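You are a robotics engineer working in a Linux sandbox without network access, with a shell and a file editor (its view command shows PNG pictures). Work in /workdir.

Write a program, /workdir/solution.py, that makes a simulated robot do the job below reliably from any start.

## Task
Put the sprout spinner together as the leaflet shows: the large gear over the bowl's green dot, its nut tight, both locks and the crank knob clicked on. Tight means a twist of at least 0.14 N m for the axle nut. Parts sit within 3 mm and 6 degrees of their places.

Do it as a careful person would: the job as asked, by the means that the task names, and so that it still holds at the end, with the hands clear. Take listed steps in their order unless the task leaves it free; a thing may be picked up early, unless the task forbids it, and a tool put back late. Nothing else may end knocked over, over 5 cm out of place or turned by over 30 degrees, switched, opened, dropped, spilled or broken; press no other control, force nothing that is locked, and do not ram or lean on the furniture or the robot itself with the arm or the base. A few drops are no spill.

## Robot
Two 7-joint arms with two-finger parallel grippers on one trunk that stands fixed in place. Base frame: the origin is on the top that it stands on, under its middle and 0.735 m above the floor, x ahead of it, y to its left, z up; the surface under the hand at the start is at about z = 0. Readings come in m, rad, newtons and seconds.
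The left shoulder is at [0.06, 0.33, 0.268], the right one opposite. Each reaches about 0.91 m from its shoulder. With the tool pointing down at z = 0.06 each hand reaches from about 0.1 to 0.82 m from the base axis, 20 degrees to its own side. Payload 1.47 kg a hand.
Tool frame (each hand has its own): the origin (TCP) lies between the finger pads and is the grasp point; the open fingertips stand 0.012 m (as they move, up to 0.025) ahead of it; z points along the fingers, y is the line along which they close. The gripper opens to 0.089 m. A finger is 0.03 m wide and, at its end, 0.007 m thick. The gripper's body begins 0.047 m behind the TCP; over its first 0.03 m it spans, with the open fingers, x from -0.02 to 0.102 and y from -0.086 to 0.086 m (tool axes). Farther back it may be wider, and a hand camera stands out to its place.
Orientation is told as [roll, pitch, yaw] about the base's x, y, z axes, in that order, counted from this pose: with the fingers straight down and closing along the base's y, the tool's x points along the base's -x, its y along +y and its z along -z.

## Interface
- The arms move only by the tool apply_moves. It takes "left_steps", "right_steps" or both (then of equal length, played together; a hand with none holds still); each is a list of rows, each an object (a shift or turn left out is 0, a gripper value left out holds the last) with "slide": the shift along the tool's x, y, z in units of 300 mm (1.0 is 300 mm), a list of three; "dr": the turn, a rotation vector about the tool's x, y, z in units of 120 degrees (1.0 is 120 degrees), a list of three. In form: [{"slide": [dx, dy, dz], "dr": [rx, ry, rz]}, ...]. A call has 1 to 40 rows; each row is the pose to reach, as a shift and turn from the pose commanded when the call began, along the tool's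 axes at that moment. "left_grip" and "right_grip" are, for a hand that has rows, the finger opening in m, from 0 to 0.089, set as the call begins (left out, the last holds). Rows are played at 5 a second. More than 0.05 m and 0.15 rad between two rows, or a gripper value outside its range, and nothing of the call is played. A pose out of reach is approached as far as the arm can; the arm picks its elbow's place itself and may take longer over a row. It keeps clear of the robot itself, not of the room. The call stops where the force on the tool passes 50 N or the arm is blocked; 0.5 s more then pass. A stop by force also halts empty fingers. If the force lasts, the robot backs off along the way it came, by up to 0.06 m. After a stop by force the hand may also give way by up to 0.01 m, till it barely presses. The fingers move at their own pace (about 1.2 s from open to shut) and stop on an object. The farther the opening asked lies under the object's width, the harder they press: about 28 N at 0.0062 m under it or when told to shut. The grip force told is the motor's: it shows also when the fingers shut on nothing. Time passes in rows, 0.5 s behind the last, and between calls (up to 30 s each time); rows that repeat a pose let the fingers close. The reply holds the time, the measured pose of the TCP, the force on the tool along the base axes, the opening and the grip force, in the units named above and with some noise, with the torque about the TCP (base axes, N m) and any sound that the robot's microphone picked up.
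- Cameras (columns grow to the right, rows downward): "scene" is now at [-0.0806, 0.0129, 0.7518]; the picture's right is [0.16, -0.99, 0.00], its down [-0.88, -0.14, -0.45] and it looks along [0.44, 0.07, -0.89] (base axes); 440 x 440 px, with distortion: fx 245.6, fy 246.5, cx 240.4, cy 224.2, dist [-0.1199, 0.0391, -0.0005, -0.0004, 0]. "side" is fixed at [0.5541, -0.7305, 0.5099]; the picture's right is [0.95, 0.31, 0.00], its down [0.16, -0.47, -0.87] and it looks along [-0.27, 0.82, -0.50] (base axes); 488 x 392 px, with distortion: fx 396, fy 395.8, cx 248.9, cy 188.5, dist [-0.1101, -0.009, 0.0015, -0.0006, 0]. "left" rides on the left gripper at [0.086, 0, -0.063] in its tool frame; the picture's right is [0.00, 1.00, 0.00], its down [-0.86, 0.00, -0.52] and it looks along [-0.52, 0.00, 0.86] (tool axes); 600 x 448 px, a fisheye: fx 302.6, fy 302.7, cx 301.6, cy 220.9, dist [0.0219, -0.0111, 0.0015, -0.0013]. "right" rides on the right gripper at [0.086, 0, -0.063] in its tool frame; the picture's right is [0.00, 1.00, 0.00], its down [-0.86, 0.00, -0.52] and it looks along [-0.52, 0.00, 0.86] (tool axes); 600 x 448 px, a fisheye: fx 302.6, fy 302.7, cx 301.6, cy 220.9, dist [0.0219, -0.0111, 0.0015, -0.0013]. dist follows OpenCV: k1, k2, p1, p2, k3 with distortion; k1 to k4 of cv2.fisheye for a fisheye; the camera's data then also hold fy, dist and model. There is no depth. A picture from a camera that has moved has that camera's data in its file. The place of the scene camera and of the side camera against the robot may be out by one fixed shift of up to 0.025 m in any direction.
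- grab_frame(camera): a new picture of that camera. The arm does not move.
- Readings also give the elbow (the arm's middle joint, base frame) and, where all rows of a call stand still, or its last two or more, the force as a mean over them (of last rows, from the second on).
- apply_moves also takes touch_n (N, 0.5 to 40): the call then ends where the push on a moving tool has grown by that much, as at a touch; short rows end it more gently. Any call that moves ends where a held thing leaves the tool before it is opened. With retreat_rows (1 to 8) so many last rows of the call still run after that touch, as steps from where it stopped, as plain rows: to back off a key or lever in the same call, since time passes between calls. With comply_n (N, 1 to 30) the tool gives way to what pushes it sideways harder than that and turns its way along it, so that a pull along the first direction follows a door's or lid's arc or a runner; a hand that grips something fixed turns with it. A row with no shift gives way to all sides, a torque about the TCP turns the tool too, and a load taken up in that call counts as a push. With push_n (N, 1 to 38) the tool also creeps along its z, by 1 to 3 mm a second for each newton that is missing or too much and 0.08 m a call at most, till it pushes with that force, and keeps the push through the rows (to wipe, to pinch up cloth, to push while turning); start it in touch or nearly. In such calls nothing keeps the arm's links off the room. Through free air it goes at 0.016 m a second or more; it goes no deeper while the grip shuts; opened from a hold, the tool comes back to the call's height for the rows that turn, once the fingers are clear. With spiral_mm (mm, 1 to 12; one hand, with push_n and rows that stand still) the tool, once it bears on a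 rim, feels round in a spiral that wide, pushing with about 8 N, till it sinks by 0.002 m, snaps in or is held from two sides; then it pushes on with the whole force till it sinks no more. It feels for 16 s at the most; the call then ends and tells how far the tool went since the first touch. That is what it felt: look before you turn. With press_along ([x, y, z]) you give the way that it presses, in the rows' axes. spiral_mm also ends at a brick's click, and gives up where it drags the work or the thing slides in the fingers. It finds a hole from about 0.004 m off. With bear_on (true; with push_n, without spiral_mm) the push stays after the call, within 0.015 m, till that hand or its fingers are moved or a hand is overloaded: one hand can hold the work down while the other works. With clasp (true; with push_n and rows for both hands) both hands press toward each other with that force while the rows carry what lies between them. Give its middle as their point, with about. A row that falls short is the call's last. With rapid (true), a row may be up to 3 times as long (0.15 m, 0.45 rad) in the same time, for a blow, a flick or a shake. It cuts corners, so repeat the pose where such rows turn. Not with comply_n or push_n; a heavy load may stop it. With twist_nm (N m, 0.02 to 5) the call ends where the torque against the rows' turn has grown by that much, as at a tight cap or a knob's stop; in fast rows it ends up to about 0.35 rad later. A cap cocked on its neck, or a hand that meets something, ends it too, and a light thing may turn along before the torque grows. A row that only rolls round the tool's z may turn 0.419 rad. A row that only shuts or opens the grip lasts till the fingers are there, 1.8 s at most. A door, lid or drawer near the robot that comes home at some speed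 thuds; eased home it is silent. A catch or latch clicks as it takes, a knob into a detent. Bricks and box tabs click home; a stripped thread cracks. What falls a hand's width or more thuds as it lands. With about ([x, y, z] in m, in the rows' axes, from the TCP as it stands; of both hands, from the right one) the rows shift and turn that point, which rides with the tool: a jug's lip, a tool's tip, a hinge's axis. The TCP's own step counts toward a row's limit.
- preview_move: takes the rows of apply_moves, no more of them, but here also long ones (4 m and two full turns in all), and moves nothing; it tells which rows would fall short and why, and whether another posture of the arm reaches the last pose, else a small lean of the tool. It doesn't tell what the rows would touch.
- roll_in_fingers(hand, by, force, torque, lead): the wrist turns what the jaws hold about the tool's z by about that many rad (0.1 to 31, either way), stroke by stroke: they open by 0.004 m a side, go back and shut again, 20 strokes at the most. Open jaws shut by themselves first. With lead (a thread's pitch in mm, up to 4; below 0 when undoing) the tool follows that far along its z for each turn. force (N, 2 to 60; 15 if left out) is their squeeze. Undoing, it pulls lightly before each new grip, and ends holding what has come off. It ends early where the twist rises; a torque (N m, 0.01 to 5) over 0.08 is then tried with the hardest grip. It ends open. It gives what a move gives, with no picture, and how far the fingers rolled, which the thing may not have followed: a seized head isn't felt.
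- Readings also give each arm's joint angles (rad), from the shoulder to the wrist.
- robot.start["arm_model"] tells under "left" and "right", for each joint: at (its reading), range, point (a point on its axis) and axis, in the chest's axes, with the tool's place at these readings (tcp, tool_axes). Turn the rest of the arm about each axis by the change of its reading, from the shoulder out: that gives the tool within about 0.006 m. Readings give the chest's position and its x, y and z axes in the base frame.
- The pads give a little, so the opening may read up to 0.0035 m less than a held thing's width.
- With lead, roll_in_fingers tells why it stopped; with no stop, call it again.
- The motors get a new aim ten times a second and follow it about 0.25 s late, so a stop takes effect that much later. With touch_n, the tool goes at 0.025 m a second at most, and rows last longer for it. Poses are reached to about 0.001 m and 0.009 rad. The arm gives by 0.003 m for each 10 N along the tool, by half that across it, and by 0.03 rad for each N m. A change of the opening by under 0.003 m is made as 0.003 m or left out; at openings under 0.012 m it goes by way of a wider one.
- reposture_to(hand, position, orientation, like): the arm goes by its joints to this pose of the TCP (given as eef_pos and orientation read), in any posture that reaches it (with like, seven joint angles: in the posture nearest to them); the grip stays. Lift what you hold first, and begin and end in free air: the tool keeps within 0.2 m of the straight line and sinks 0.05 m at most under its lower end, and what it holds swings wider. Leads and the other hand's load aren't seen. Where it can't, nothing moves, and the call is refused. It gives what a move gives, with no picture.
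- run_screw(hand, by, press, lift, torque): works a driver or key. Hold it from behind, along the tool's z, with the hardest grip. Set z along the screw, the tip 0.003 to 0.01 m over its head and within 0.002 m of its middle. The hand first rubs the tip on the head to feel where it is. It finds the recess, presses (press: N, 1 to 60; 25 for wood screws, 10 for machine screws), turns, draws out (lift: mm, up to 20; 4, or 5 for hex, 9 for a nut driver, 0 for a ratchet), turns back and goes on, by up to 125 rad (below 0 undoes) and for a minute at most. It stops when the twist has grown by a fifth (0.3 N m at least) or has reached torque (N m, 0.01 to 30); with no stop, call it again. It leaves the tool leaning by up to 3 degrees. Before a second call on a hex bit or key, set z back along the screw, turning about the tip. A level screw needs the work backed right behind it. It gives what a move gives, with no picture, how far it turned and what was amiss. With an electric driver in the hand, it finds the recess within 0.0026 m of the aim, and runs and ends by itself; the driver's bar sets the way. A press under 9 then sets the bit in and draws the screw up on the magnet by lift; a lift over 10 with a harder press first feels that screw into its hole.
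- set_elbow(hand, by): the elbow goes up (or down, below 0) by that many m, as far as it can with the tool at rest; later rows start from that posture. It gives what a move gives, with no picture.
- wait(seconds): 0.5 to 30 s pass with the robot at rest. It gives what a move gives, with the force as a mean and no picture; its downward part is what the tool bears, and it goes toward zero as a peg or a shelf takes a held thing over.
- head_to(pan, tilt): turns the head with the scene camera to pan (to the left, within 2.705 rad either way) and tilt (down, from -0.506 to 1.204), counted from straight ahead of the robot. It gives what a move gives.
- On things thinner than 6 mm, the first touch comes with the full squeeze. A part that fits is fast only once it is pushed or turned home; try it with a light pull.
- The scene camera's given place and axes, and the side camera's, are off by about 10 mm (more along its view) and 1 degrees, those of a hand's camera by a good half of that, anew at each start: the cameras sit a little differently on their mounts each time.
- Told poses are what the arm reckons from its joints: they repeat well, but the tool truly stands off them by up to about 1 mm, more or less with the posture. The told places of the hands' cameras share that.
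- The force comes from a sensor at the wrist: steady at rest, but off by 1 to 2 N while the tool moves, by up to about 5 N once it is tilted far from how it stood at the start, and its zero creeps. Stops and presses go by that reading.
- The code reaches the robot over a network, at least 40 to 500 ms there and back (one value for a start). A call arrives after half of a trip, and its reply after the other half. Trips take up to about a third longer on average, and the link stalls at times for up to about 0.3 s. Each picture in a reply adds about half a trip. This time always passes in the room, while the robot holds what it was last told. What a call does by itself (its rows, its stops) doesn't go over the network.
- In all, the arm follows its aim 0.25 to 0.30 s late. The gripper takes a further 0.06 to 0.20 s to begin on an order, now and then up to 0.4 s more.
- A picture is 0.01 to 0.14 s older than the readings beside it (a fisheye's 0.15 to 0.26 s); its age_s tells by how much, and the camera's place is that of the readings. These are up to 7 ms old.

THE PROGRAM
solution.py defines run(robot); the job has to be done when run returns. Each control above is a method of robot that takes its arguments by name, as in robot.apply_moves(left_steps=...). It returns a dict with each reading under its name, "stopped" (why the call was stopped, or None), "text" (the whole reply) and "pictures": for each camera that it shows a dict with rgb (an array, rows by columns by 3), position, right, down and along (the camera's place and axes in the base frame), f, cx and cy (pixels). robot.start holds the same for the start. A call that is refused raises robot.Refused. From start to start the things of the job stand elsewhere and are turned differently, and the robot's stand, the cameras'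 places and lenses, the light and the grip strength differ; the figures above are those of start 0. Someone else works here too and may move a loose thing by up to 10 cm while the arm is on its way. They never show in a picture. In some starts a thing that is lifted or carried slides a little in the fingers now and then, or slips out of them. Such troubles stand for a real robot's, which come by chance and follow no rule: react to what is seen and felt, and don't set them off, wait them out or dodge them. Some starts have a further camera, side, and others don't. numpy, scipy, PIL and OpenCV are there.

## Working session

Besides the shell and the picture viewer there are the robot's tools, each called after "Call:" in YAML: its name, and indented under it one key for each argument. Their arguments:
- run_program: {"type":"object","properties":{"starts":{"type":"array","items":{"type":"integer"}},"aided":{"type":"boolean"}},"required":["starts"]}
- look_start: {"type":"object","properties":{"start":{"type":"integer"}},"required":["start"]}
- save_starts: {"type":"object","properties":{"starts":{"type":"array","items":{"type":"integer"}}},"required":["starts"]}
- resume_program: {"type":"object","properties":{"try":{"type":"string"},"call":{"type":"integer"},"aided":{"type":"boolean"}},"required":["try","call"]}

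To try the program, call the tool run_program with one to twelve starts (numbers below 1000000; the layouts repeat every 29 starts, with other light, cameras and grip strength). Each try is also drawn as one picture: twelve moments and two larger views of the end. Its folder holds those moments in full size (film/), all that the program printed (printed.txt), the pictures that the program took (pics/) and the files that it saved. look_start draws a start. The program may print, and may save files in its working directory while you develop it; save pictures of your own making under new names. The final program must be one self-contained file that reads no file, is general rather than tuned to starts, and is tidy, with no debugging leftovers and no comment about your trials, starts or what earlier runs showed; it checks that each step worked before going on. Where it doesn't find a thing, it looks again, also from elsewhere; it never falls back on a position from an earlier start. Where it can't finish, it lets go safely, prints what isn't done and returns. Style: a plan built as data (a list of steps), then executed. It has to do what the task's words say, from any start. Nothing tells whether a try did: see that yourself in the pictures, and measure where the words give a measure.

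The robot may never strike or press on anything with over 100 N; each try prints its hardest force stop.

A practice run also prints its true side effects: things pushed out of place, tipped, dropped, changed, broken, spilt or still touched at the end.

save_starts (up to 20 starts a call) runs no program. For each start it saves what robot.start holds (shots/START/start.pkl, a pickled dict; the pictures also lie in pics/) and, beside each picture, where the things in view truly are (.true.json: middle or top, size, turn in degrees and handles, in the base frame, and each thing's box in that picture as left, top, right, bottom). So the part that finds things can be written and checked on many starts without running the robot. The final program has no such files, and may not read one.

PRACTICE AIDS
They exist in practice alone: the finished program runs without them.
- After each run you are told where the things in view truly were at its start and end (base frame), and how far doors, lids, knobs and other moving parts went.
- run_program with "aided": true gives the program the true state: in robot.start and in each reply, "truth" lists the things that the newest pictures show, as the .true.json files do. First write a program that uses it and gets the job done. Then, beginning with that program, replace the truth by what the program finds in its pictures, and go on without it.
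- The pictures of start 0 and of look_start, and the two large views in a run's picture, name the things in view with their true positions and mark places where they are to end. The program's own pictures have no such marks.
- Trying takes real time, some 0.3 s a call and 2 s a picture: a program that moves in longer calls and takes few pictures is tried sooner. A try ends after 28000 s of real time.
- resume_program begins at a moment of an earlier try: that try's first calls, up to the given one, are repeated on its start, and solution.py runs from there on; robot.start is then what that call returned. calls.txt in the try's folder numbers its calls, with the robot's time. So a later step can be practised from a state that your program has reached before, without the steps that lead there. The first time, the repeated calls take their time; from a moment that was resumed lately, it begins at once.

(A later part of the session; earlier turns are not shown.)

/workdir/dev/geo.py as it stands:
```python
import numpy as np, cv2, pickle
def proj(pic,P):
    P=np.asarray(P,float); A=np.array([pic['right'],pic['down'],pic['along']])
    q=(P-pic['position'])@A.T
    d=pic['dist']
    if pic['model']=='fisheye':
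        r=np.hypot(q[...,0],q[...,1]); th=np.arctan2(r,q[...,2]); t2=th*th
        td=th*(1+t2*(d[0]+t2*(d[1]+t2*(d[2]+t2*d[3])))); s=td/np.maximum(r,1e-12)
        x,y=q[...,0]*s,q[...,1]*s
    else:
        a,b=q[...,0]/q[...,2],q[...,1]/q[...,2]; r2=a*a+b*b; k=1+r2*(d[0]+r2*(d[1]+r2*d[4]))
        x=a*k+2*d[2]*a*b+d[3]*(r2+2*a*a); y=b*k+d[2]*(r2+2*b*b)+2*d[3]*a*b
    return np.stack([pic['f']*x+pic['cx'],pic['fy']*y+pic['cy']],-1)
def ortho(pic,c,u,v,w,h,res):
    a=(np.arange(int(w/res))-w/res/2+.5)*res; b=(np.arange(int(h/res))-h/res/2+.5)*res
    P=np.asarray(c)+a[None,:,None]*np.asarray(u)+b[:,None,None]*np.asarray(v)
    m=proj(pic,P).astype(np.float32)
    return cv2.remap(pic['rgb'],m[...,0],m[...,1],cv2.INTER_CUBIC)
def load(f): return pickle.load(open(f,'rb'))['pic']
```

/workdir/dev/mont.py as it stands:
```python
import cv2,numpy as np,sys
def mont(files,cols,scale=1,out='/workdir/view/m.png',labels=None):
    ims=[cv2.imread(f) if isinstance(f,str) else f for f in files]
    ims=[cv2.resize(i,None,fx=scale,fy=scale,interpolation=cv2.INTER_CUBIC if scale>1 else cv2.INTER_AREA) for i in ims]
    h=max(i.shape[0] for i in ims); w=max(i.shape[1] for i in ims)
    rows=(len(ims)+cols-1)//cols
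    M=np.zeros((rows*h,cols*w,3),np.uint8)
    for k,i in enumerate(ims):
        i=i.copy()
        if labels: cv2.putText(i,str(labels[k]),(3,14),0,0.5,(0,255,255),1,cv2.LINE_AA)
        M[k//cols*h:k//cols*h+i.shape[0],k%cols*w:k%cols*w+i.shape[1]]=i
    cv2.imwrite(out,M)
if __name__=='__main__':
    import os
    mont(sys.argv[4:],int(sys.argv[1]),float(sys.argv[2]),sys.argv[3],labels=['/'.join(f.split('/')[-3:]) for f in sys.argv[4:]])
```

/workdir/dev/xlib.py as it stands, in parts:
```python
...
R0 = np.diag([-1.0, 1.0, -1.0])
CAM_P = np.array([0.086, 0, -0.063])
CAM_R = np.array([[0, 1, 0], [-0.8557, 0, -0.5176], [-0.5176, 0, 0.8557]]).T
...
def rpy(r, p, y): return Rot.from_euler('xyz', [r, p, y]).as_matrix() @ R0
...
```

View /workdir/view/m.png

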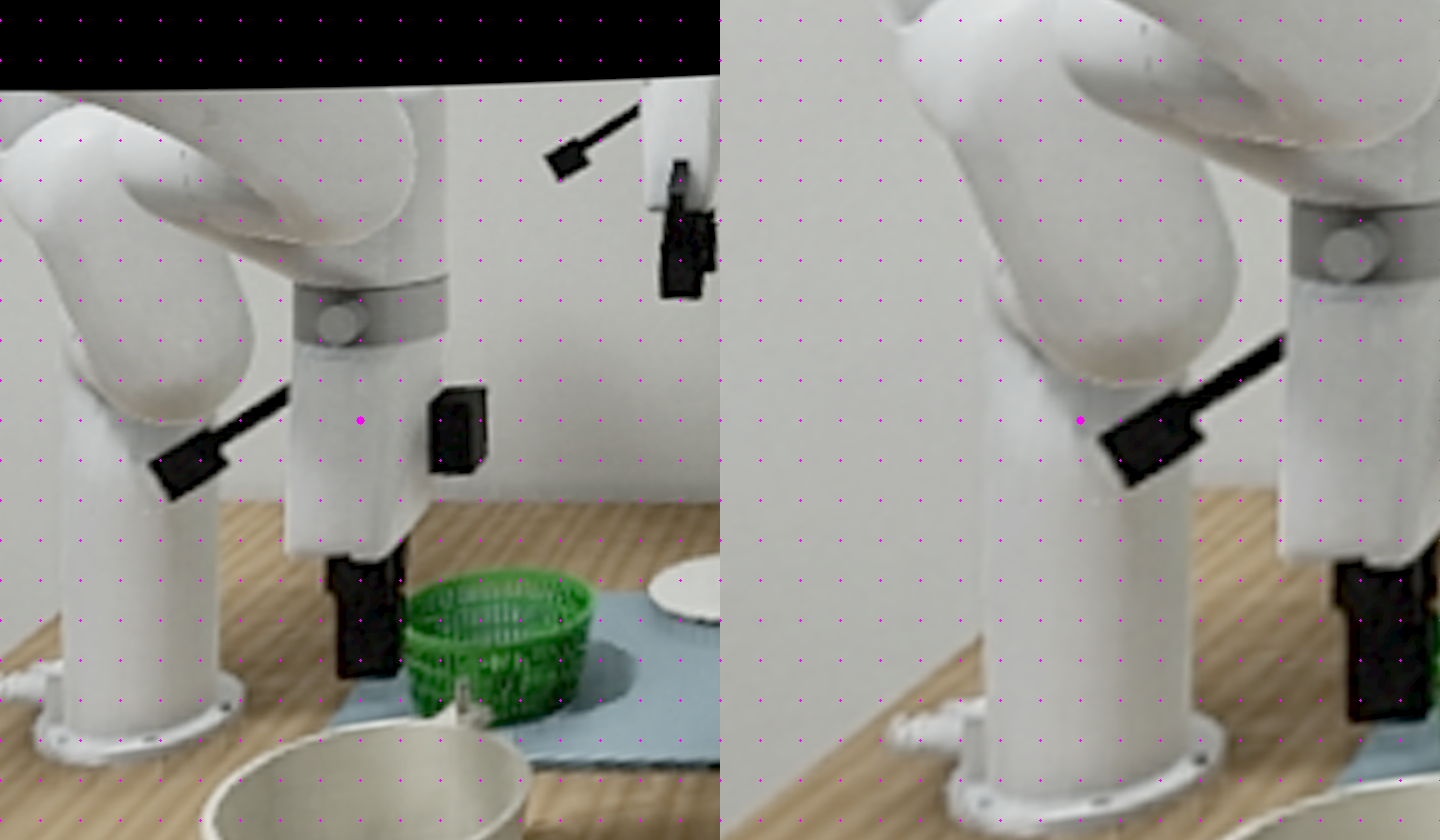

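```bash
cd /workdir; cat > dev/t6.py <<'EOF'
from meas import *
import glob
np.set_printoptions(precision=2)
E=[];fs=sorted(glob.glob('/workdir/runs/0*/*.pkl'))
for f in fs:
    d=pickle.load(open(f,'rb')); pic=d['pic']
    if pic['model']!='fisheye': continue
    for h in('left','right'):
        if h+'_eef_pos' not in d['read']: continue
        R=rpy(*d['read'][h+'_orientation']); t=np.array(d['read'][h+'_eef_pos']); C=np.array([pic['right'],pic['down'],pic['along']]).T
        o=R.T@(pic['position']-t)
        if np.linalg.norm(o-CAM_P)<.01: E.append((f[14:],h,o,Rot.from_matrix((R@CAM_R).T@C).as_rotvec(),t,pic['position'],C))
for h in('left','right'):
    o=np.array([e[2] for e in E if e[1]==h]); w=np.array([e[3] for e in E if e[1]==h]); print(h,len(o),o.mean(0)*1e3,o.std(0)*1e3,w.mean(0)*1e3,w.std(0)*1e3)
    M=o.mean(0); W=CAM_R@Rot.from_rotvec(w.mean(0)).as_matrix()
for e in E:
    if e[1]=='right' and e[0][:3] in('005','012','013'):
        R=e[6]@W.T; print(e[0],e[4]*1e3,(e[5]-R@M)*1e3,Rot.from_matrix(R@R0).as_euler('xyz')*1e3)
EOF
cd dev; python3 t6.py; sed -n 1,40p e3.py
```

```text
left 62 [ 86.15  -0.33 -64.72] [0.71 0.28 0.54] [0.22 0.46 0.39] [0.97 0.9  0.84]
right 137 [ 85.96   0.27 -63.27] [0.57 0.56 0.24] [ 0.02 -0.21  0.1 ] [0.99 0.94 0.77]
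005_start0/c00.pkl [391.1  22.3 362.8] [391.38  22.83 362.94] [-0.64 -0.15  0.47]
005_start0/c01.pkl [391.   22.5 362.8] [391.37  22.94 362.84] [-0.65 -0.07  0.69]
005_start0/c02.pkl [391.1  22.5 362.8] [391.37  22.94 362.84] [-0.65 -0.07  0.69]
005_start0/c03.pkl [292.4  73.  170.6] [292.57  73.04 170.24] [-1.31 -0.07  1.16]
005_start0/c04.pkl [292.8  72.7 170.7] [292.98  72.95 170.54] [-0.46 -0.15  0.63]
005_start0/c05.pkl [292.8  72.7 170.7] [292.98  72.95 170.54] [-0.46 -0.15  0.63]
005_start0/c06.pkl [292.8  72.7 170.7] [292.98  72.95 170.54] [-0.46 -0.15  0.63]
005_start0/c07.pkl [293.8  72.7 170.2] [294.38  73.07 170.55] [-0.05 -0.29  0.61]
005_start0/c08.pkl [294.9  72.8 170.2] [295.16  73.24 170.22] [-0.33  0.07  0.48]
005_start0/c09.pkl [297.9  72.6 170.1] [298.29  72.63 170.14] [-0.42 -0.2   0.46]
005_start0/c10.pkl [313.   72.1 170.4] [313.08  72.45 170.44] [-0.7  -0.15  0.87]
005_start0/c11.pkl [293.2  72.2 170.1] [293.48  72.79 170.25] [-0.21 -0.29  0.82]
005_start0/c12.pkl [292.5  72.3 189.5] [292.88  72.74 189.35] [-0.5  -0.29  0.55]
005_start0/c13.pkl [292.7  72.8 170.4] [293.09  73.28 170.36] [-0.47 -0.38  1.  ]
005_start0/c14.pkl [292.8  72.8 170.4] [293.63  73.15 170.3 ] [  0.29   0.38 701.25]
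005_start0/c15.pkl [292.8  72.7 170.3] [293.21  73.14 170.2 ] [ 0.04 -0.79 -2.15]
005_start0/c16.pkl [292.8  72.8 170.1] [292.93  73.66 169.95] [   0.26   -1.42 -803.87]
005_start0/c17.pkl [292.8  72.8 169.9] [293.33  73.8  169.65] [    0.31    -1.43 -1599.99]
005_start0/c18.pkl [293.1  72.9 169.5] [293.73  74.03 169.35] [    0.34    -1.27 -2400.97]
005_start0/c19.pkl [293.   72.8 170.1] [293.95  73.69 169.9 ] [   -0.04    -0.79 -3099.89]
005_start0/c20.pkl [293.2  72.  170. ] [293.32  72.89 169.96] [    0.38    -1.54 -1602.57]
005_start0/c21.pkl [293.1  72.  169.7] [293.41  72.51 169.7 ] [ 0.45 -0.79 -1.65]
005_start0/c22.pkl [293.1  72.1 169.7] [293.42  72.45 169.7 ] [ 0.52 -0.87 -2.34]
005_start0/c23.pkl [293.1  72.1 169.6] [293.41  72.45 169.6 ] [ 0.52 -0.79 -2.34]
005_start0/c24.pkl [293.   72.1 170.6] [293.44  72.76 170.64] [ 0.5  -1.23 -2.3 ]
005_start0/c25.pkl [292.9  72.1 170.4] [293.43  72.65 170.53] [ 0.38 -1.15 -2.28]
005_start0/c26.pkl [292.9  72.1 170.4] [293.43  72.65 170.53] [ 0.38 -1.15 -2.28]
012_start0/lgear_after.pkl [248.2  86.8 169.8] [248.42  87.53 169.68] [  -2.22   -1.73 -611.8 ]
012_start0/lgear_pushed.pkl [247.8  86.3 109.9] [248.11  86.98 109.79] [  -2.36   -1.85 -612.2 ]
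012_start0/lgear_touch.pkl [248.   86.5 122.4] [248.3   86.88 122.78] [   5.27    0.58 -262.31]
012_start0/nut_held.pkl [ 327.1 -376.8   38.6] [ 327.41 -376.4    38.32] [   1.34    3.58 -226.1 ]
012_start0/nut_over.pkl [248.   87.5 170. ] [248.14  88.04 170.  ] [  -0.71   -0.93 -260.46]
012_start0/nut_pre.pkl [ 326.2 -376.3   90.1] [ 326.68 -375.88   89.9 ] [  -6.2     0.4  -227.01]
012_start0/nut_rolled.pkl [247.1  86.9 138.7] [247.55  87.52 138.72] [   6.66    2.4  -260.82]
012_start0/nut_touch.pkl [247.3  87.1 142.7] [247.24  87.28 142.73] [   6.61    2.37 -261.25]
013_start0/nut_held.pkl [ 260.8 -374.9   39.1] [ 261.14 -374.47   39.1 ] [  -0.17   -4.37 -232.81]
013_start0/nut_over.pkl [247.6  87.2 170.3] [247.78  87.86 170.05] [  -1.66   -3.71 -256.58]
013_start0/nut_pre.pkl [ 259.3 -376.    89.3] [ 259.66 -375.45   89.44] [  -3.21    2.31 -224.29]
013_start0/nut_rolled.pkl [246.3  85.9 148.2] [247.38  86.16 148.17] [  -2.93    1.76 1832.03]
013_start0/nut_rolled2.pkl [246.3  85.8 146. ] [247.21  86.31 145.72] [  -3.12    1.21 1656.56]
013_start0/nut_touch.pkl [248.1  86.9 152. ] [248.5   87.36 151.9 ] [  -1.83   -4.27 -266.03]
def run(robot):
    np.set_printoptions(precision=2,suppress=True,linewidth=200)
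    x = X(robot); h='right'
    p, R = x.pose(h)
    C = [p, R]
    def rep(tag, pic=True):
        p, R = x.pose(h)
        s = f"{tag:10s} t={x.last['time']:.1f} told-cmd {(p-C[0])*1000} {Rot.from_matrix(R@C[1].T).as_rotvec()*1000}"
        if pic:
            c = x.snap(h, f'c{x.n:02d}'); x.n += 1
            Rc = np.array([c['right'], c['down'], c['along']]).T @ CAM_R.T
            s += f"  cam-cmd {(c['position']-Rc@np.array([0.086,0,-0.0635])-C[0])*1000} {Rot.from_matrix(Rc@C[1].T).as_rotvec()*1000}"
        print(s, x.last[h+'_joint angles'])
    def mv(p, R, hold=1):
        d = C[1].T @ (np.asarray(p) - C[0]); w = Rot.from_matrix(C[1].T @ R).as_rotvec()
        n = max(1, math.ceil(np.linalg.norm(d) / .045), math.ceil(np.linalg.norm(w) / .14))
        rows = [{'slide': list(d * (i + 1) / n / 0.3), 'dr': list(w * (i + 1) / n / math.radians(120))} for i in range(n)]
        x.call('apply_moves', right_steps=rows + [rows[-1]] * hold)
        C[0], C[1] = np.asarray(p), R
    for i in range(3):
        x.call('wait', seconds=0.5); rep('rest')
    c = np.array([0.293, 0.073, 0.17])
    mv(c, down(0), 0); rep('move')
    for i in range(3):
        x.call('wait', seconds=0.5); rep('rest')
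    for d in ([.001,0,0],[.002,0,0],[.005,0,0],[.02,0,0],[0,0,0],[0,0,.02],[0,0,0]):
        mv(c + d, down(0)); rep(str(d))
    for yaw in (0.7, 0, -0.8, -1.6, -2.4, -3.1, -1.6, 0):
        mv(c, down(yaw)); rep(f'yaw {yaw}')
        x.call('wait', seconds=0.5); rep('rest', False)
    for g in (0.06, 0.03, 0.018, 0.008, 0.0):
        x.grip(h, g); rep(f'grip {g}'); x.snap('side', f'side{g}')
```

```bash
cd /workdir; ls; ls dev runs view | head -120; cat dev/kin.py
```

```text
dev
pics
runs
shots
solution.py
start0
view
dev:
cal0.pkl
cal0l.pkl
e1.py
e10.py
e11.py
e12.py
e13.py
e14.py
e2.py
e3.py
e4.py
e5.py
e6.py
e7.py
e8.py
e9.py
geo.py
kin.py
m2.py
m3.py
m4.py
meas.py
mont.py
pp.sh
pv.py
t2.py
t3.py
t4.py
t5.py
t6.py
truths.py
xlib.py
xlib2.py

runs:
003_start0
004_start0
005_start0
006_start0
007_start0
008_start0
009_start0
010_start0
011_start0
012_start0
013_start0
014_start0
015_start0
016_start0

view:
m.png
m2.png
s0.png
scenes.png
def turn(axis, angle):
    """Rotation matrices about one axis, for an angle or an array of them."""
    angle = np.asarray(angle, float)[..., None, None]
    x, y, z = unit(axis)
    k = np.array([[0, -z, y], [z, 0, -x], [-y, x, 0]])
    return np.eye(3) + np.sin(angle) * k + (1 - np.cos(angle)) * (k @ k)


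def apply(R, v):
    return np.einsum('...ij,...j->...i', R, v)


def dot(a, b):
    return np.sum(a * b, -1)


def wrap(angle, period=2 * math.pi):
    return (angle + period / 2) % period - period / 2


def angle_about(axis, a, b):
    """The turn about the axis that takes a toward b."""
    return np.arctan2(dot(axis, np.cross(a, b)), dot(a, b) - dot(a, axis) * dot(b, axis))


def angles_for(axis, a, b, value):
    """Both turns about the axis after which a . b equals the value; NaN where there is none."""
    along = dot(a, axis) * dot(b, axis)
    c, s = dot(a, b) - along, dot(axis, np.cross(a, b))
    with np.errstate(invalid='ignore', divide='ignore'):
        spread = np.arccos((value - along) / np.hypot(c, s))
    return np.stack([np.arctan2(s, c) + spread, np.arctan2(s, c) - spread])


class Chain:
    """Forward and closed-form inverse kinematics of one arm."""

    def __init__(self, model, chest, axes):
        axes = np.array(axes)
        self.at = np.array(model['at'])
        self.low, self.high = np.array(model['range']).T
        self.point = np.array(chest) + np.array(model['point']) @ axes
        self.axis = np.array([unit(a) for a in np.array(model['axis']) @ axes])
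        self.tcp = np.array(chest) + np.array(model['tcp']) @ axes
        self.tool = Rot.from_matrix((np.array(model['tool_axes']) @ axes).T).as_matrix()

    def links(self, q):
        """For postures q, each link's motion (R, t) away from the model's posture."""
        R, t, out = np.eye(3), np.zeros(3), []
        for j in range(7):
            Rj = turn(self.axis[j], q[..., j] - self.at[j])
            R, t = R @ Rj, t + apply(R, self.point[j] - Rj @ self.point[j])
            out.append((R, t))
        return out

    def forward(self, q):
        R, t = self.links(q)[6]
        return t + R @ self.tcp, R @ self.tool

    def postures(self, p, R, count=72):
        """All postures that reach a tool pose, sampled over the last joint."""
        a, S, E, W, G = self.axis, self.point[0], self.point[3], self.point[4], self.point[6]
        d7 = np.linspace(self.low[6], self.high[6], count) - self.at[6]
        whole = R @ self.tool.T
        R6 = whole @ turn(a[6], -d7)
        reach = p + whole @ (G - self.tcp) + R6 @ (W - G) - S
        d4 = angles_for(a[3], W - E, E - S, (dot(reach, reach) - dot(W - E, W - E) - dot(E - S, E - S)) / 2)
        R4 = turn(a[3], d4)
        bent = R4 @ (W - E) + E - S
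        a6 = R6 @ a[5]
        d5 = angles_for(a[4], a[5], apply(R4.swapaxes(-1, -2), bent), dot(a6, reach))
        R45 = R4 @ turn(a[4], d5)

        def frame(u, v):
            u, v = np.broadcast_arrays(u, v)
            return np.stack([unit(u), unit(np.cross(u, v)), unit(np.cross(u, np.cross(u, v)))], -1)
        R3 = frame(reach, a6) @ frame(bent, R45 @ a[5]).swapaxes(-1, -2)
        d6 = angle_about(a[5], a[6], apply((R3 @ R45).swapaxes(-1, -2), R6 @ a[6]))
        d2 = angles_for(a[1], a[2], a[0], dot(R3 @ a[2], a[0]))
        R2 = turn(a[1], d2)
        d1 = angle_about(a[0], R2 @ a[2], R3 @ a[2])
        d3 = angle_about(a[2], a[3], apply((turn(a[0], d1) @ R2).swapaxes(-1, -2), R3 @ a[3]))
        q = np.stack(np.broadcast_arrays(d1, d2, d3, d4, d5, d6, d7), -1).reshape(-1, 7) + self.at
        middle = (self.low + self.high) / 2
        q = middle + wrap(q - middle)
        return q[np.all((q >= self.low) & (q <= self.high), 1)]
```

```bash
cd /workdir; cat dev/xlib.py dev/xlib2.py dev/geo.py dev/meas.py dev/m2.py dev/truths.py dev/mont.py dev/pv.py dev/pp.sh
```

```text
import math, json, pickle
import numpy as np, cv2
from scipy.spatial.transform import Rotation as Rot
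R0 = np.diag([-1.0, 1.0, -1.0])
CAM_P = np.array([0.086, 0, -0.063])
CAM_R = np.array([[0, 1, 0], [-0.8557, 0, -0.5176], [-0.5176, 0, 0.8557]]).T
def unit(v):
    v = np.asarray(v, float); return v / np.linalg.norm(v, axis=-1, keepdims=True)
def rpy(r, p, y): return Rot.from_euler('xyz', [r, p, y]).as_matrix() @ R0
def down(yaw): return rpy(0, 0, yaw)
def rot(axis, a): return Rot.from_rotvec(unit(axis) * a).as_matrix()
class X:
    def __init__(s, robot):
        s.r = robot; s.last = robot.start; s.n = 0; s.log = []
    def pose(s, h):
        return np.array(s.last[h + '_eef_pos']), rpy(*s.last[h + '_orientation'])
    def call(s, name, **k):
        r = getattr(s.r, name)(**k)
        if name != 'preview_move' and 'left_eef_pos' in r: s.last = r
        return r
    def rows(s, h, p, R, step=0.045, turn=0.14):
        p0, Ra = s.pose(h)
        d = Ra.T @ (np.asarray(p) - p0); w = Rot.from_matrix(Ra.T @ R).as_rotvec()
        n = max(1, math.ceil(np.linalg.norm(d) / step), math.ceil(np.linalg.norm(w) / turn))
        return [{'slide': list(d * (i + 1) / n / 0.3), 'dr': list(w * (i + 1) / n / math.radians(120))} for i in range(n)]
    def go(s, h, p, R=None, grip=None, step=0.045, turn=0.14, hold=1, show=True, **k):
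        if R is None: R = s.pose(h)[1]
        rows = s.rows(h, p, R, step, turn); rows += [rows[-1]] * hold
        while len(rows) > 40:
            s.call('apply_moves', **{h + '_steps': rows[:30]})
            rows = s.rows(h, p, R, step, turn); rows += [rows[-1]] * hold
        if grip is not None: k[h + '_grip'] = grip
        r = s.call('apply_moves', **{h + '_steps': rows}, **k)
        if show: s.show(h, r, p)
        return r
    def show(s, h, r, p=None):
        print(f"t={r['time']:.1f} {h} pos {r[h+'_eef_pos']} ori {r[h+'_orientation']} F {r[h+'_contact_force']} M {r[h+'_moment']} gap {r[h+'_finger_gap']} gf {r[h+'_grasp_force']} q {r[h+'_joint angles']} stop={r['stopped']}", '' if p is None else 'err %s' % np.round((np.array(r[h+'_eef_pos']) - p) * 1000, 1))
        extra = [l for l in r['text'].split('\n') if l.split(':')[0] not in KEYS]
        if extra: print('    TEXT', extra)
    def grip(s, h, g):
        r = s.call('apply_moves', **{h + '_steps': [{}], h + '_grip': g}); s.show(h, r); return r
    def snap(s, cam, name):
        r = s.call('grab_frame', camera=cam)
        pic = r['pictures'][cam]
        pickle.dump({'pic': pic, 'truth': r.get('truth'), 'read': {k: v for k, v in s.last.items() if k not in ('pictures', 'arm_model')}}, open(f'{name}.pkl', 'wb'))
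        return pic
    def look(s, h, target, dist, R, name):
        cam = np.asarray(target) - dist * (R @ CAM_R[:, 2])
        s.go(h, cam - R @ CAM_P, R)
        return s.snap(h, name)
KEYS = {'time', 'chest position', 'chest axes', 'head pan, tilt'} | {h + k for h in ('left_', 'right_') for k in ('eef_pos', 'orientation', 'contact_force', 'moment', 'finger_gap', 'grasp_force', 'joint angles', 'elbow')}
def things(r):
    d = {}
    for t in r['truth'] if isinstance(r['truth'], list) else r['truth']['things']:
        d.setdefault(t['name'], []).append(t)
    return d
class Y(X):
    def __init__(s, robot):
        X.__init__(s, robot); st = robot.start
        if 'arm_model' not in st: st = dict(st, arm_model=pickle.load(open('/workdir/shots/0/start.pkl', 'rb'))['arm_model'])
        s.chain = {h: Chain(st['arm_model'][h], [0, 0, .268], np.eye(3)) for h in ('left', 'right')}
        if 'left_eef_pos' not in st: s.call('wait', seconds=0.5)
    def fly(s, h, p, R, z=0.24):
        p0, Ra = s.pose(h); c = s.chain[h]
        if p0[2] < z - 0.02: s.go(h, [p0[0], p0[1], z], show=False)
        t = np.array([p[0], p[1], max(z, p[2])])
        Q = c.postures(t, R); m = np.minimum(Q - c.low, c.high - Q)
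        cost = 0.5 * Q[:, 2] ** 2 + Q[:, 4] ** 2 + (np.maximum(0.3 - m, 0) ** 2).sum(1) * 10
        q = Q[cost.argmin()]
        r = s.call('reposture_to', hand=h, position=[float(v) for v in t], orientation=list(Rot.from_matrix(R @ R0).as_euler('xyz')), like=[float(v) for v in q])
        s.show(h, r, t)
    def truth(s, *names):
        r = s.call('grab_frame', camera='scene')
        for t in r['truth']:
            if any(n in t['name'] for n in names) and 'size' in t: print('   TRUTH', t['name'], t['centre'], t['yaw'], t['tilt'], t['foot_top_z'])
    def pick(s, h, name, p, R, opening, grip=0.0):
        p = np.array(p); print('--- pick', name)
        s.fly(h, p, R)
        s.go(h, p + [0, 0, 0.05], R, grip=opening, show=False); s.snap(h, name + '_pre')
        s.go(h, p, R, step=0.015, touch_n=8); s.grip(h, grip); s.snap(h, name + '_held')
        s.go(h, p + [0, 0, 0.05], R, step=.02)
    def lower(s, h, name, p, R, above=0.03, under=0.004, touch=5):
        p = np.array(p); print('--- lower', name)
        s.fly(h, p, R); s.go(h, p + [0, 0, above], R); s.snap(h, name + '_over')
        r = s.go(h, p - [0, 0, under], R, step=0.002, hold=0, touch_n=touch); s.snap(h, name + '_touch')
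        return r
    def push(s, h, n=15, force=10, **k):
        r = s.call('apply_moves', **{h + '_steps': [{}] * n}, push_n=force, **k); s.show(h, r); return r
    def leave(s, h, name, opening, up=0.06):
        s.grip(h, opening); p, R = s.pose(h); s.go(h, p + [0, 0, up], R, step=.02, show=False); s.snap(h, name + '_after')
import numpy as np, cv2, pickle
def proj(pic,P):
    P=np.asarray(P,float); A=np.array([pic['right'],pic['down'],pic['along']])
    q=(P-pic['position'])@A.T
    d=pic['dist']
    if pic['model']=='fisheye':
        r=np.hypot(q[...,0],q[...,1]); th=np.arctan2(r,q[...,2]); t2=th*th
        td=th*(1+t2*(d[0]+t2*(d[1]+t2*(d[2]+t2*d[3])))); s=td/np.maximum(r,1e-12)
        x,y=q[...,0]*s,q[...,1]*s
    else:
        a,b=q[...,0]/q[...,2],q[...,1]/q[...,2]; r2=a*a+b*b; k=1+r2*(d[0]+r2*(d[1]+r2*d[4]))
        x=a*k+2*d[2]*a*b+d[3]*(r2+2*a*a); y=b*k+d[2]*(r2+2*b*b)+2*d[3]*a*b
    return np.stack([pic['f']*x+pic['cx'],pic['fy']*y+pic['cy']],-1)
def ortho(pic,c,u,v,w,h,res):
    a=(np.arange(int(w/res))-w/res/2+.5)*res; b=(np.arange(int(h/res))-h/res/2+.5)*res
    P=np.asarray(c)+a[None,:,None]*np.asarray(u)+b[:,None,None]*np.asarray(v)
    m=proj(pic,P).astype(np.float32)
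    return cv2.remap(pic['rgb'],m[...,0],m[...,1],cv2.INTER_CUBIC)
def load(f): return pickle.load(open(f,'rb'))['pic']
import sys,glob; sys.path.insert(0,'/workdir/dev')
from xlib import *
from geo import *
from mont import mont
from scipy.optimize import least_squares
from scipy.ndimage import map_coordinates, gaussian_filter1d
np.set_printoptions(precision=3,suppress=True,linewidth=200)
def corr(pic,m):
    """m: shift (camera axes, m) and turn (camera axes)"""
    C=np.array([pic['right'],pic['down'],pic['along']]).T
    u,_,vt=np.linalg.svd(C); C=u@vt
    C2=C@Rot.from_rotvec(m[3:6]).as_matrix()
    q=dict(pic); q['position']=pic['position']+C@m[:3]; q['right'],q['down'],q['along']=C2.T
    if len(m)>6:
        q['f']=pic['f']*(1+m[6]); q['fy']=pic['fy']*(1+m[6]); q['cx']=pic['cx']+m[7]*300; q['cy']=pic['cy']+m[8]*300
    return q
def ring(c,r,z,n=120):
    a=np.arange(n)*2*np.pi/n; N=np.stack([np.cos(a),np.sin(a),0*a],1)
    return np.array([c[0],c[1],z])+r*N, N
def search(pic,P,N,rng,chan,sign):
    uv=proj(pic,P); T=np.cross([0,0,1],N); t=proj(pic,P+T*1e-4)-uv; t/=np.linalg.norm(t,axis=1)[:,None]
    n=np.stack([t[:,1],-t[:,0]],1); n*=np.sign(np.sum(n*(proj(pic,P+N*1e-4)-uv),1))[:,None]
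    im=pic['rgb'].astype(np.float32)@np.array(chan,np.float32)
    s=np.arange(-rng-1.5,rng+1.6,0.25); pr=0
    for k in(-1,0,1):
        q=uv[:,None]+s[None,:,None]*n[:,None]+k*t[:,None]
        pr=pr+map_coordinates(im,[q[...,1],q[...,0]],order=1,mode='nearest')/3
    g=sign*gaussian_filter1d(pr,3,axis=1,order=1)[:,6:-6]*4; s=s[6:-6]
    i=np.clip(g.argmax(1),1,len(s)-2); r=np.arange(len(i)); a,b,c=g[r,i-1],g[r,i],g[r,i+1]
    off=s[i]+0.25*np.clip(0.5*(a-c)/(a-2*b+c-1e-9),-1,1)
    ok=(b>4)&(uv[:,0]>5)&(uv[:,0]<595)&(uv[:,1]>5)&(uv[:,1]<443)&(g.argmax(1)==i)
    return uv+off[:,None]*n,n,ok
def solve(items,p0,free,rngs=(25,15,8,4,2.5,2),show=True):
    """items: (pic,fn(p)->(P,N),chan,sign); p has 'm'"""
    p={k:np.array(v,float) for k,v in p0.items()}
    def unpack(x):
        q=dict(p); i=0
        for k in free:
            n=p[k].size; q[k]=x[i:i+n].reshape(p[k].shape); i+=n
        return q
    for rng in rngs:
        obs=[search(corr(pic,p['m']),*fn(p),rng,ch,sg) for pic,fn,ch,sg in items]
        def res(x):
            q=unpack(x)
            return np.concatenate([np.sum((proj(corr(pic,q['m']),fn(q)[0])-u)*n,1)[ok] for (pic,fn,_,_),(u,n,ok) in zip(items,obs)]+[q['m'][:3]/0.01,q['m'][3:6]/0.02])
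        r=least_squares(res,np.concatenate([p[k].ravel() for k in free]),loss='cauchy',f_scale=max(.3,rng/6),x_scale=1e-3)
        p=unpack(r.x)
        if show: print(rng,np.median(abs(r.fun)).round(3),len(r.fun))
    p['per']=[np.median(abs(np.sum((proj(corr(pic,p['m']),fn(p)[0])-u)*n,1)[ok])) if ok.any() else -1 for (pic,fn,_,_),(u,n,ok) in zip(items,obs)]
    return p
if __name__=='__main__':
    B=[load(f'runs/004_start0/bowl_{i}.pkl') for i in range(4)]+[load(f'runs/005_start0/c{i:02d}.pkl') for i in (5,7,10,12,14,15,16,17,18,19,20,21)]
    L=[load(f'runs/004_start0/lid_{i}.pkl') for i in range(4)]
    items=[(b,lambda p:ring(p['bc'],p['ro'],p['zr']),(0,0,1),-1) for b in B]
    p=solve(items,dict(m=np.zeros(6),bc=[.293,.073],ro=.079,zr=.088),['m','bc'])
    p.pop('per'); p.update(ri=.075,lc=[.385,-.193],lr=.079,lz=.014)
    items+=[(b,lambda p:ring(p['bc'],p['ri'],p['zr']),(0,0,1),1) for b in B]
    items+=[(b,lambda p:ring(p['lc'],p['lr'],p['lz']),(1,0.5,0),1) for b in L]
    p=solve(items,p,['m','bc','ro','zr','ri','lc','lr','lz'],(5,3,2,2))
    for k,v in p.items(): print(k,np.array(v)*1000 if k!='per' else np.array(v))
    pickle.dump(p,open('dev/cal0.pkl','wb'))
    p.pop('per'); p['m']=np.r_[p['m'],0,0,0]
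    p=solve(items,p,['m','bc','ro','zr','ri','lc','lr','lz'],(2,2))
    for k,v in p.items(): print(k,np.array(v)*1000 if k!='per' else np.array(v))
from meas import *
p=pickle.load(open('/workdir/dev/cal0.pkl','rb'))
def top(f,c,z,yaw,w,h=None,m=p['m'],px=580,grid=0.005,gam=0.7):
    pic=corr(load(f),m); u=np.array([np.cos(yaw),np.sin(yaw),0]); v=np.array([u[1],-u[0],0]); h=h or w
    res=w/px; im=ortho(pic,[c[0],c[1],z],u,v,w,h,res).astype(np.float32)
    im=np.ascontiguousarray((255*np.clip(im/np.percentile(im,99.5),0,1)**gam).astype(np.uint8)[:,:,::-1])
    H,W=im.shape[:2]
    for i in range(-30,31):
        for j in range(-30,31):
            x,y=int(W/2+i*grid/res),int(H/2+j*grid/res)
            if 0<=x<W and 0<=y<H: cv2.circle(im,(x,y),3 if i==0 and j==0 else 1,(255,0,255),-1)
    return im
if __name__=='__main__':
    d='/workdir/runs/004_start0/'; r=np.radians
    b=p['bc']; by=r(-105); e=b+0.092*np.array([np.cos(by),np.sin(by)]); l=p['lc']; ly=r(-92); le=l-0.092*np.array([np.cos(ly),np.sin(ly)])
    mont([top(d+'lid_0.pkl',l,.0125,ly,.22,grid=.01),top(d+'lid_3.pkl',le,.0125,ly,.05),top(d+'lid_0.pkl',l,.0375,ly,.12),
      top(d+'bowl_0.pkl',b,.0855,by,.24,grid=.01),top(d+'bowl_2.pkl',e,.0855,by,.05),top(d+'bowl_0.pkl',b,.006,by,.06),
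      top(d+'lgear_0.pkl',[.199,-.1435],.018,r(-102),.08),top(d+'knob_0.pkl',[.209,-.2355],.02,r(-7),.06),top(d+'nut_0.pkl',[.327,-.3765],.026,r(-43),.04)],3)
import json,glob,pickle,sys
def truth(s):
    d={}
    out=[]
    for f in sorted(glob.glob(f'/workdir/shots/{s}/pics/*.true.json')):
        for t in json.load(open(f))['things']:
            k=(t['name'],tuple(t['centre']))
            if k not in d:
                d[k]=t; out.append(t)
    return out
if __name__=='__main__':
    for s in range(29):
        st=pickle.load(open(f'/workdir/shots/{s}/start.pkl','rb'))
        print('==',s,list(st['pictures']),st['left_eef_pos'],st['right_eef_pos'],st['chest position'],st['head pan, tilt'])
        for t in sorted(truth(s),key=lambda t:t['name']):
            print('  ',t['name'],t['centre'],t['size'],t['yaw'],t['tilt'],t['foot_top_z'],{k:v for k,v in t.items() if k not in('name','centre','size','yaw','tilt','foot_top_z','box')})
import cv2,numpy as np,sys
def mont(files,cols,scale=1,out='/workdir/view/m.png',labels=None):
    ims=[cv2.imread(f) if isinstance(f,str) else f for f in files]
    ims=[cv2.resize(i,None,fx=scale,fy=scale,interpolation=cv2.INTER_CUBIC if scale>1 else cv2.INTER_AREA) for i in ims]
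    h=max(i.shape[0] for i in ims); w=max(i.shape[1] for i in ims)
    rows=(len(ims)+cols-1)//cols
    M=np.zeros((rows*h,cols*w,3),np.uint8)
    for k,i in enumerate(ims):
        i=i.copy()
        if labels: cv2.putText(i,str(labels[k]),(3,14),0,0.5,(0,255,255),1,cv2.LINE_AA)
        M[k//cols*h:k//cols*h+i.shape[0],k%cols*w:k%cols*w+i.shape[1]]=i
    cv2.imwrite(out,M)
if __name__=='__main__':
    import os
    mont(sys.argv[4:],int(sys.argv[1]),float(sys.argv[2]),sys.argv[3],labels=['/'.join(f.split('/')[-3:]) for f in sys.argv[4:]])
import sys,pickle,cv2,numpy as np
sys.path.insert(0,'/workdir/dev')
from mont import mont
# pv.py cols scale out flip files
cols,scale,out,flip=int(sys.argv[1]),float(sys.argv[2]),sys.argv[3],sys.argv[4]
ims=[]
for f in sys.argv[5:]:
    im=pickle.load(open(f,'rb'))['pic']['rgb'][:,:,::-1].copy()
    if ',' in flip:
        x0,y0,x1,y1=map(int,flip.split(',')); im=im[y0:y1,x0:x1]
    if flip=='1': im=im[::-1,::-1]
    ims.append(np.ascontiguousarray(im))
mont(ims,cols,scale,out,labels=[f.split('/')[-1][:-4] for f in sys.argv[5:]])
#!/bin/bash
# short view of a run's printout
sed -e 's/ q \[[^]]*\]//' -e 's/,\? \?"[a-z]* joints allow[^"]*"//' -e "s/'[a-z]*_mean force: [^']*',\? \?//g" -e "s/,\? \?'stops so far[^']*'//" -e 's/the force on the tool changed by as much as was asked[^[]*err/TOUCH err/' "$1" | grep -av 'TEXT \[\]' | cut -c1-${2:-260}
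```

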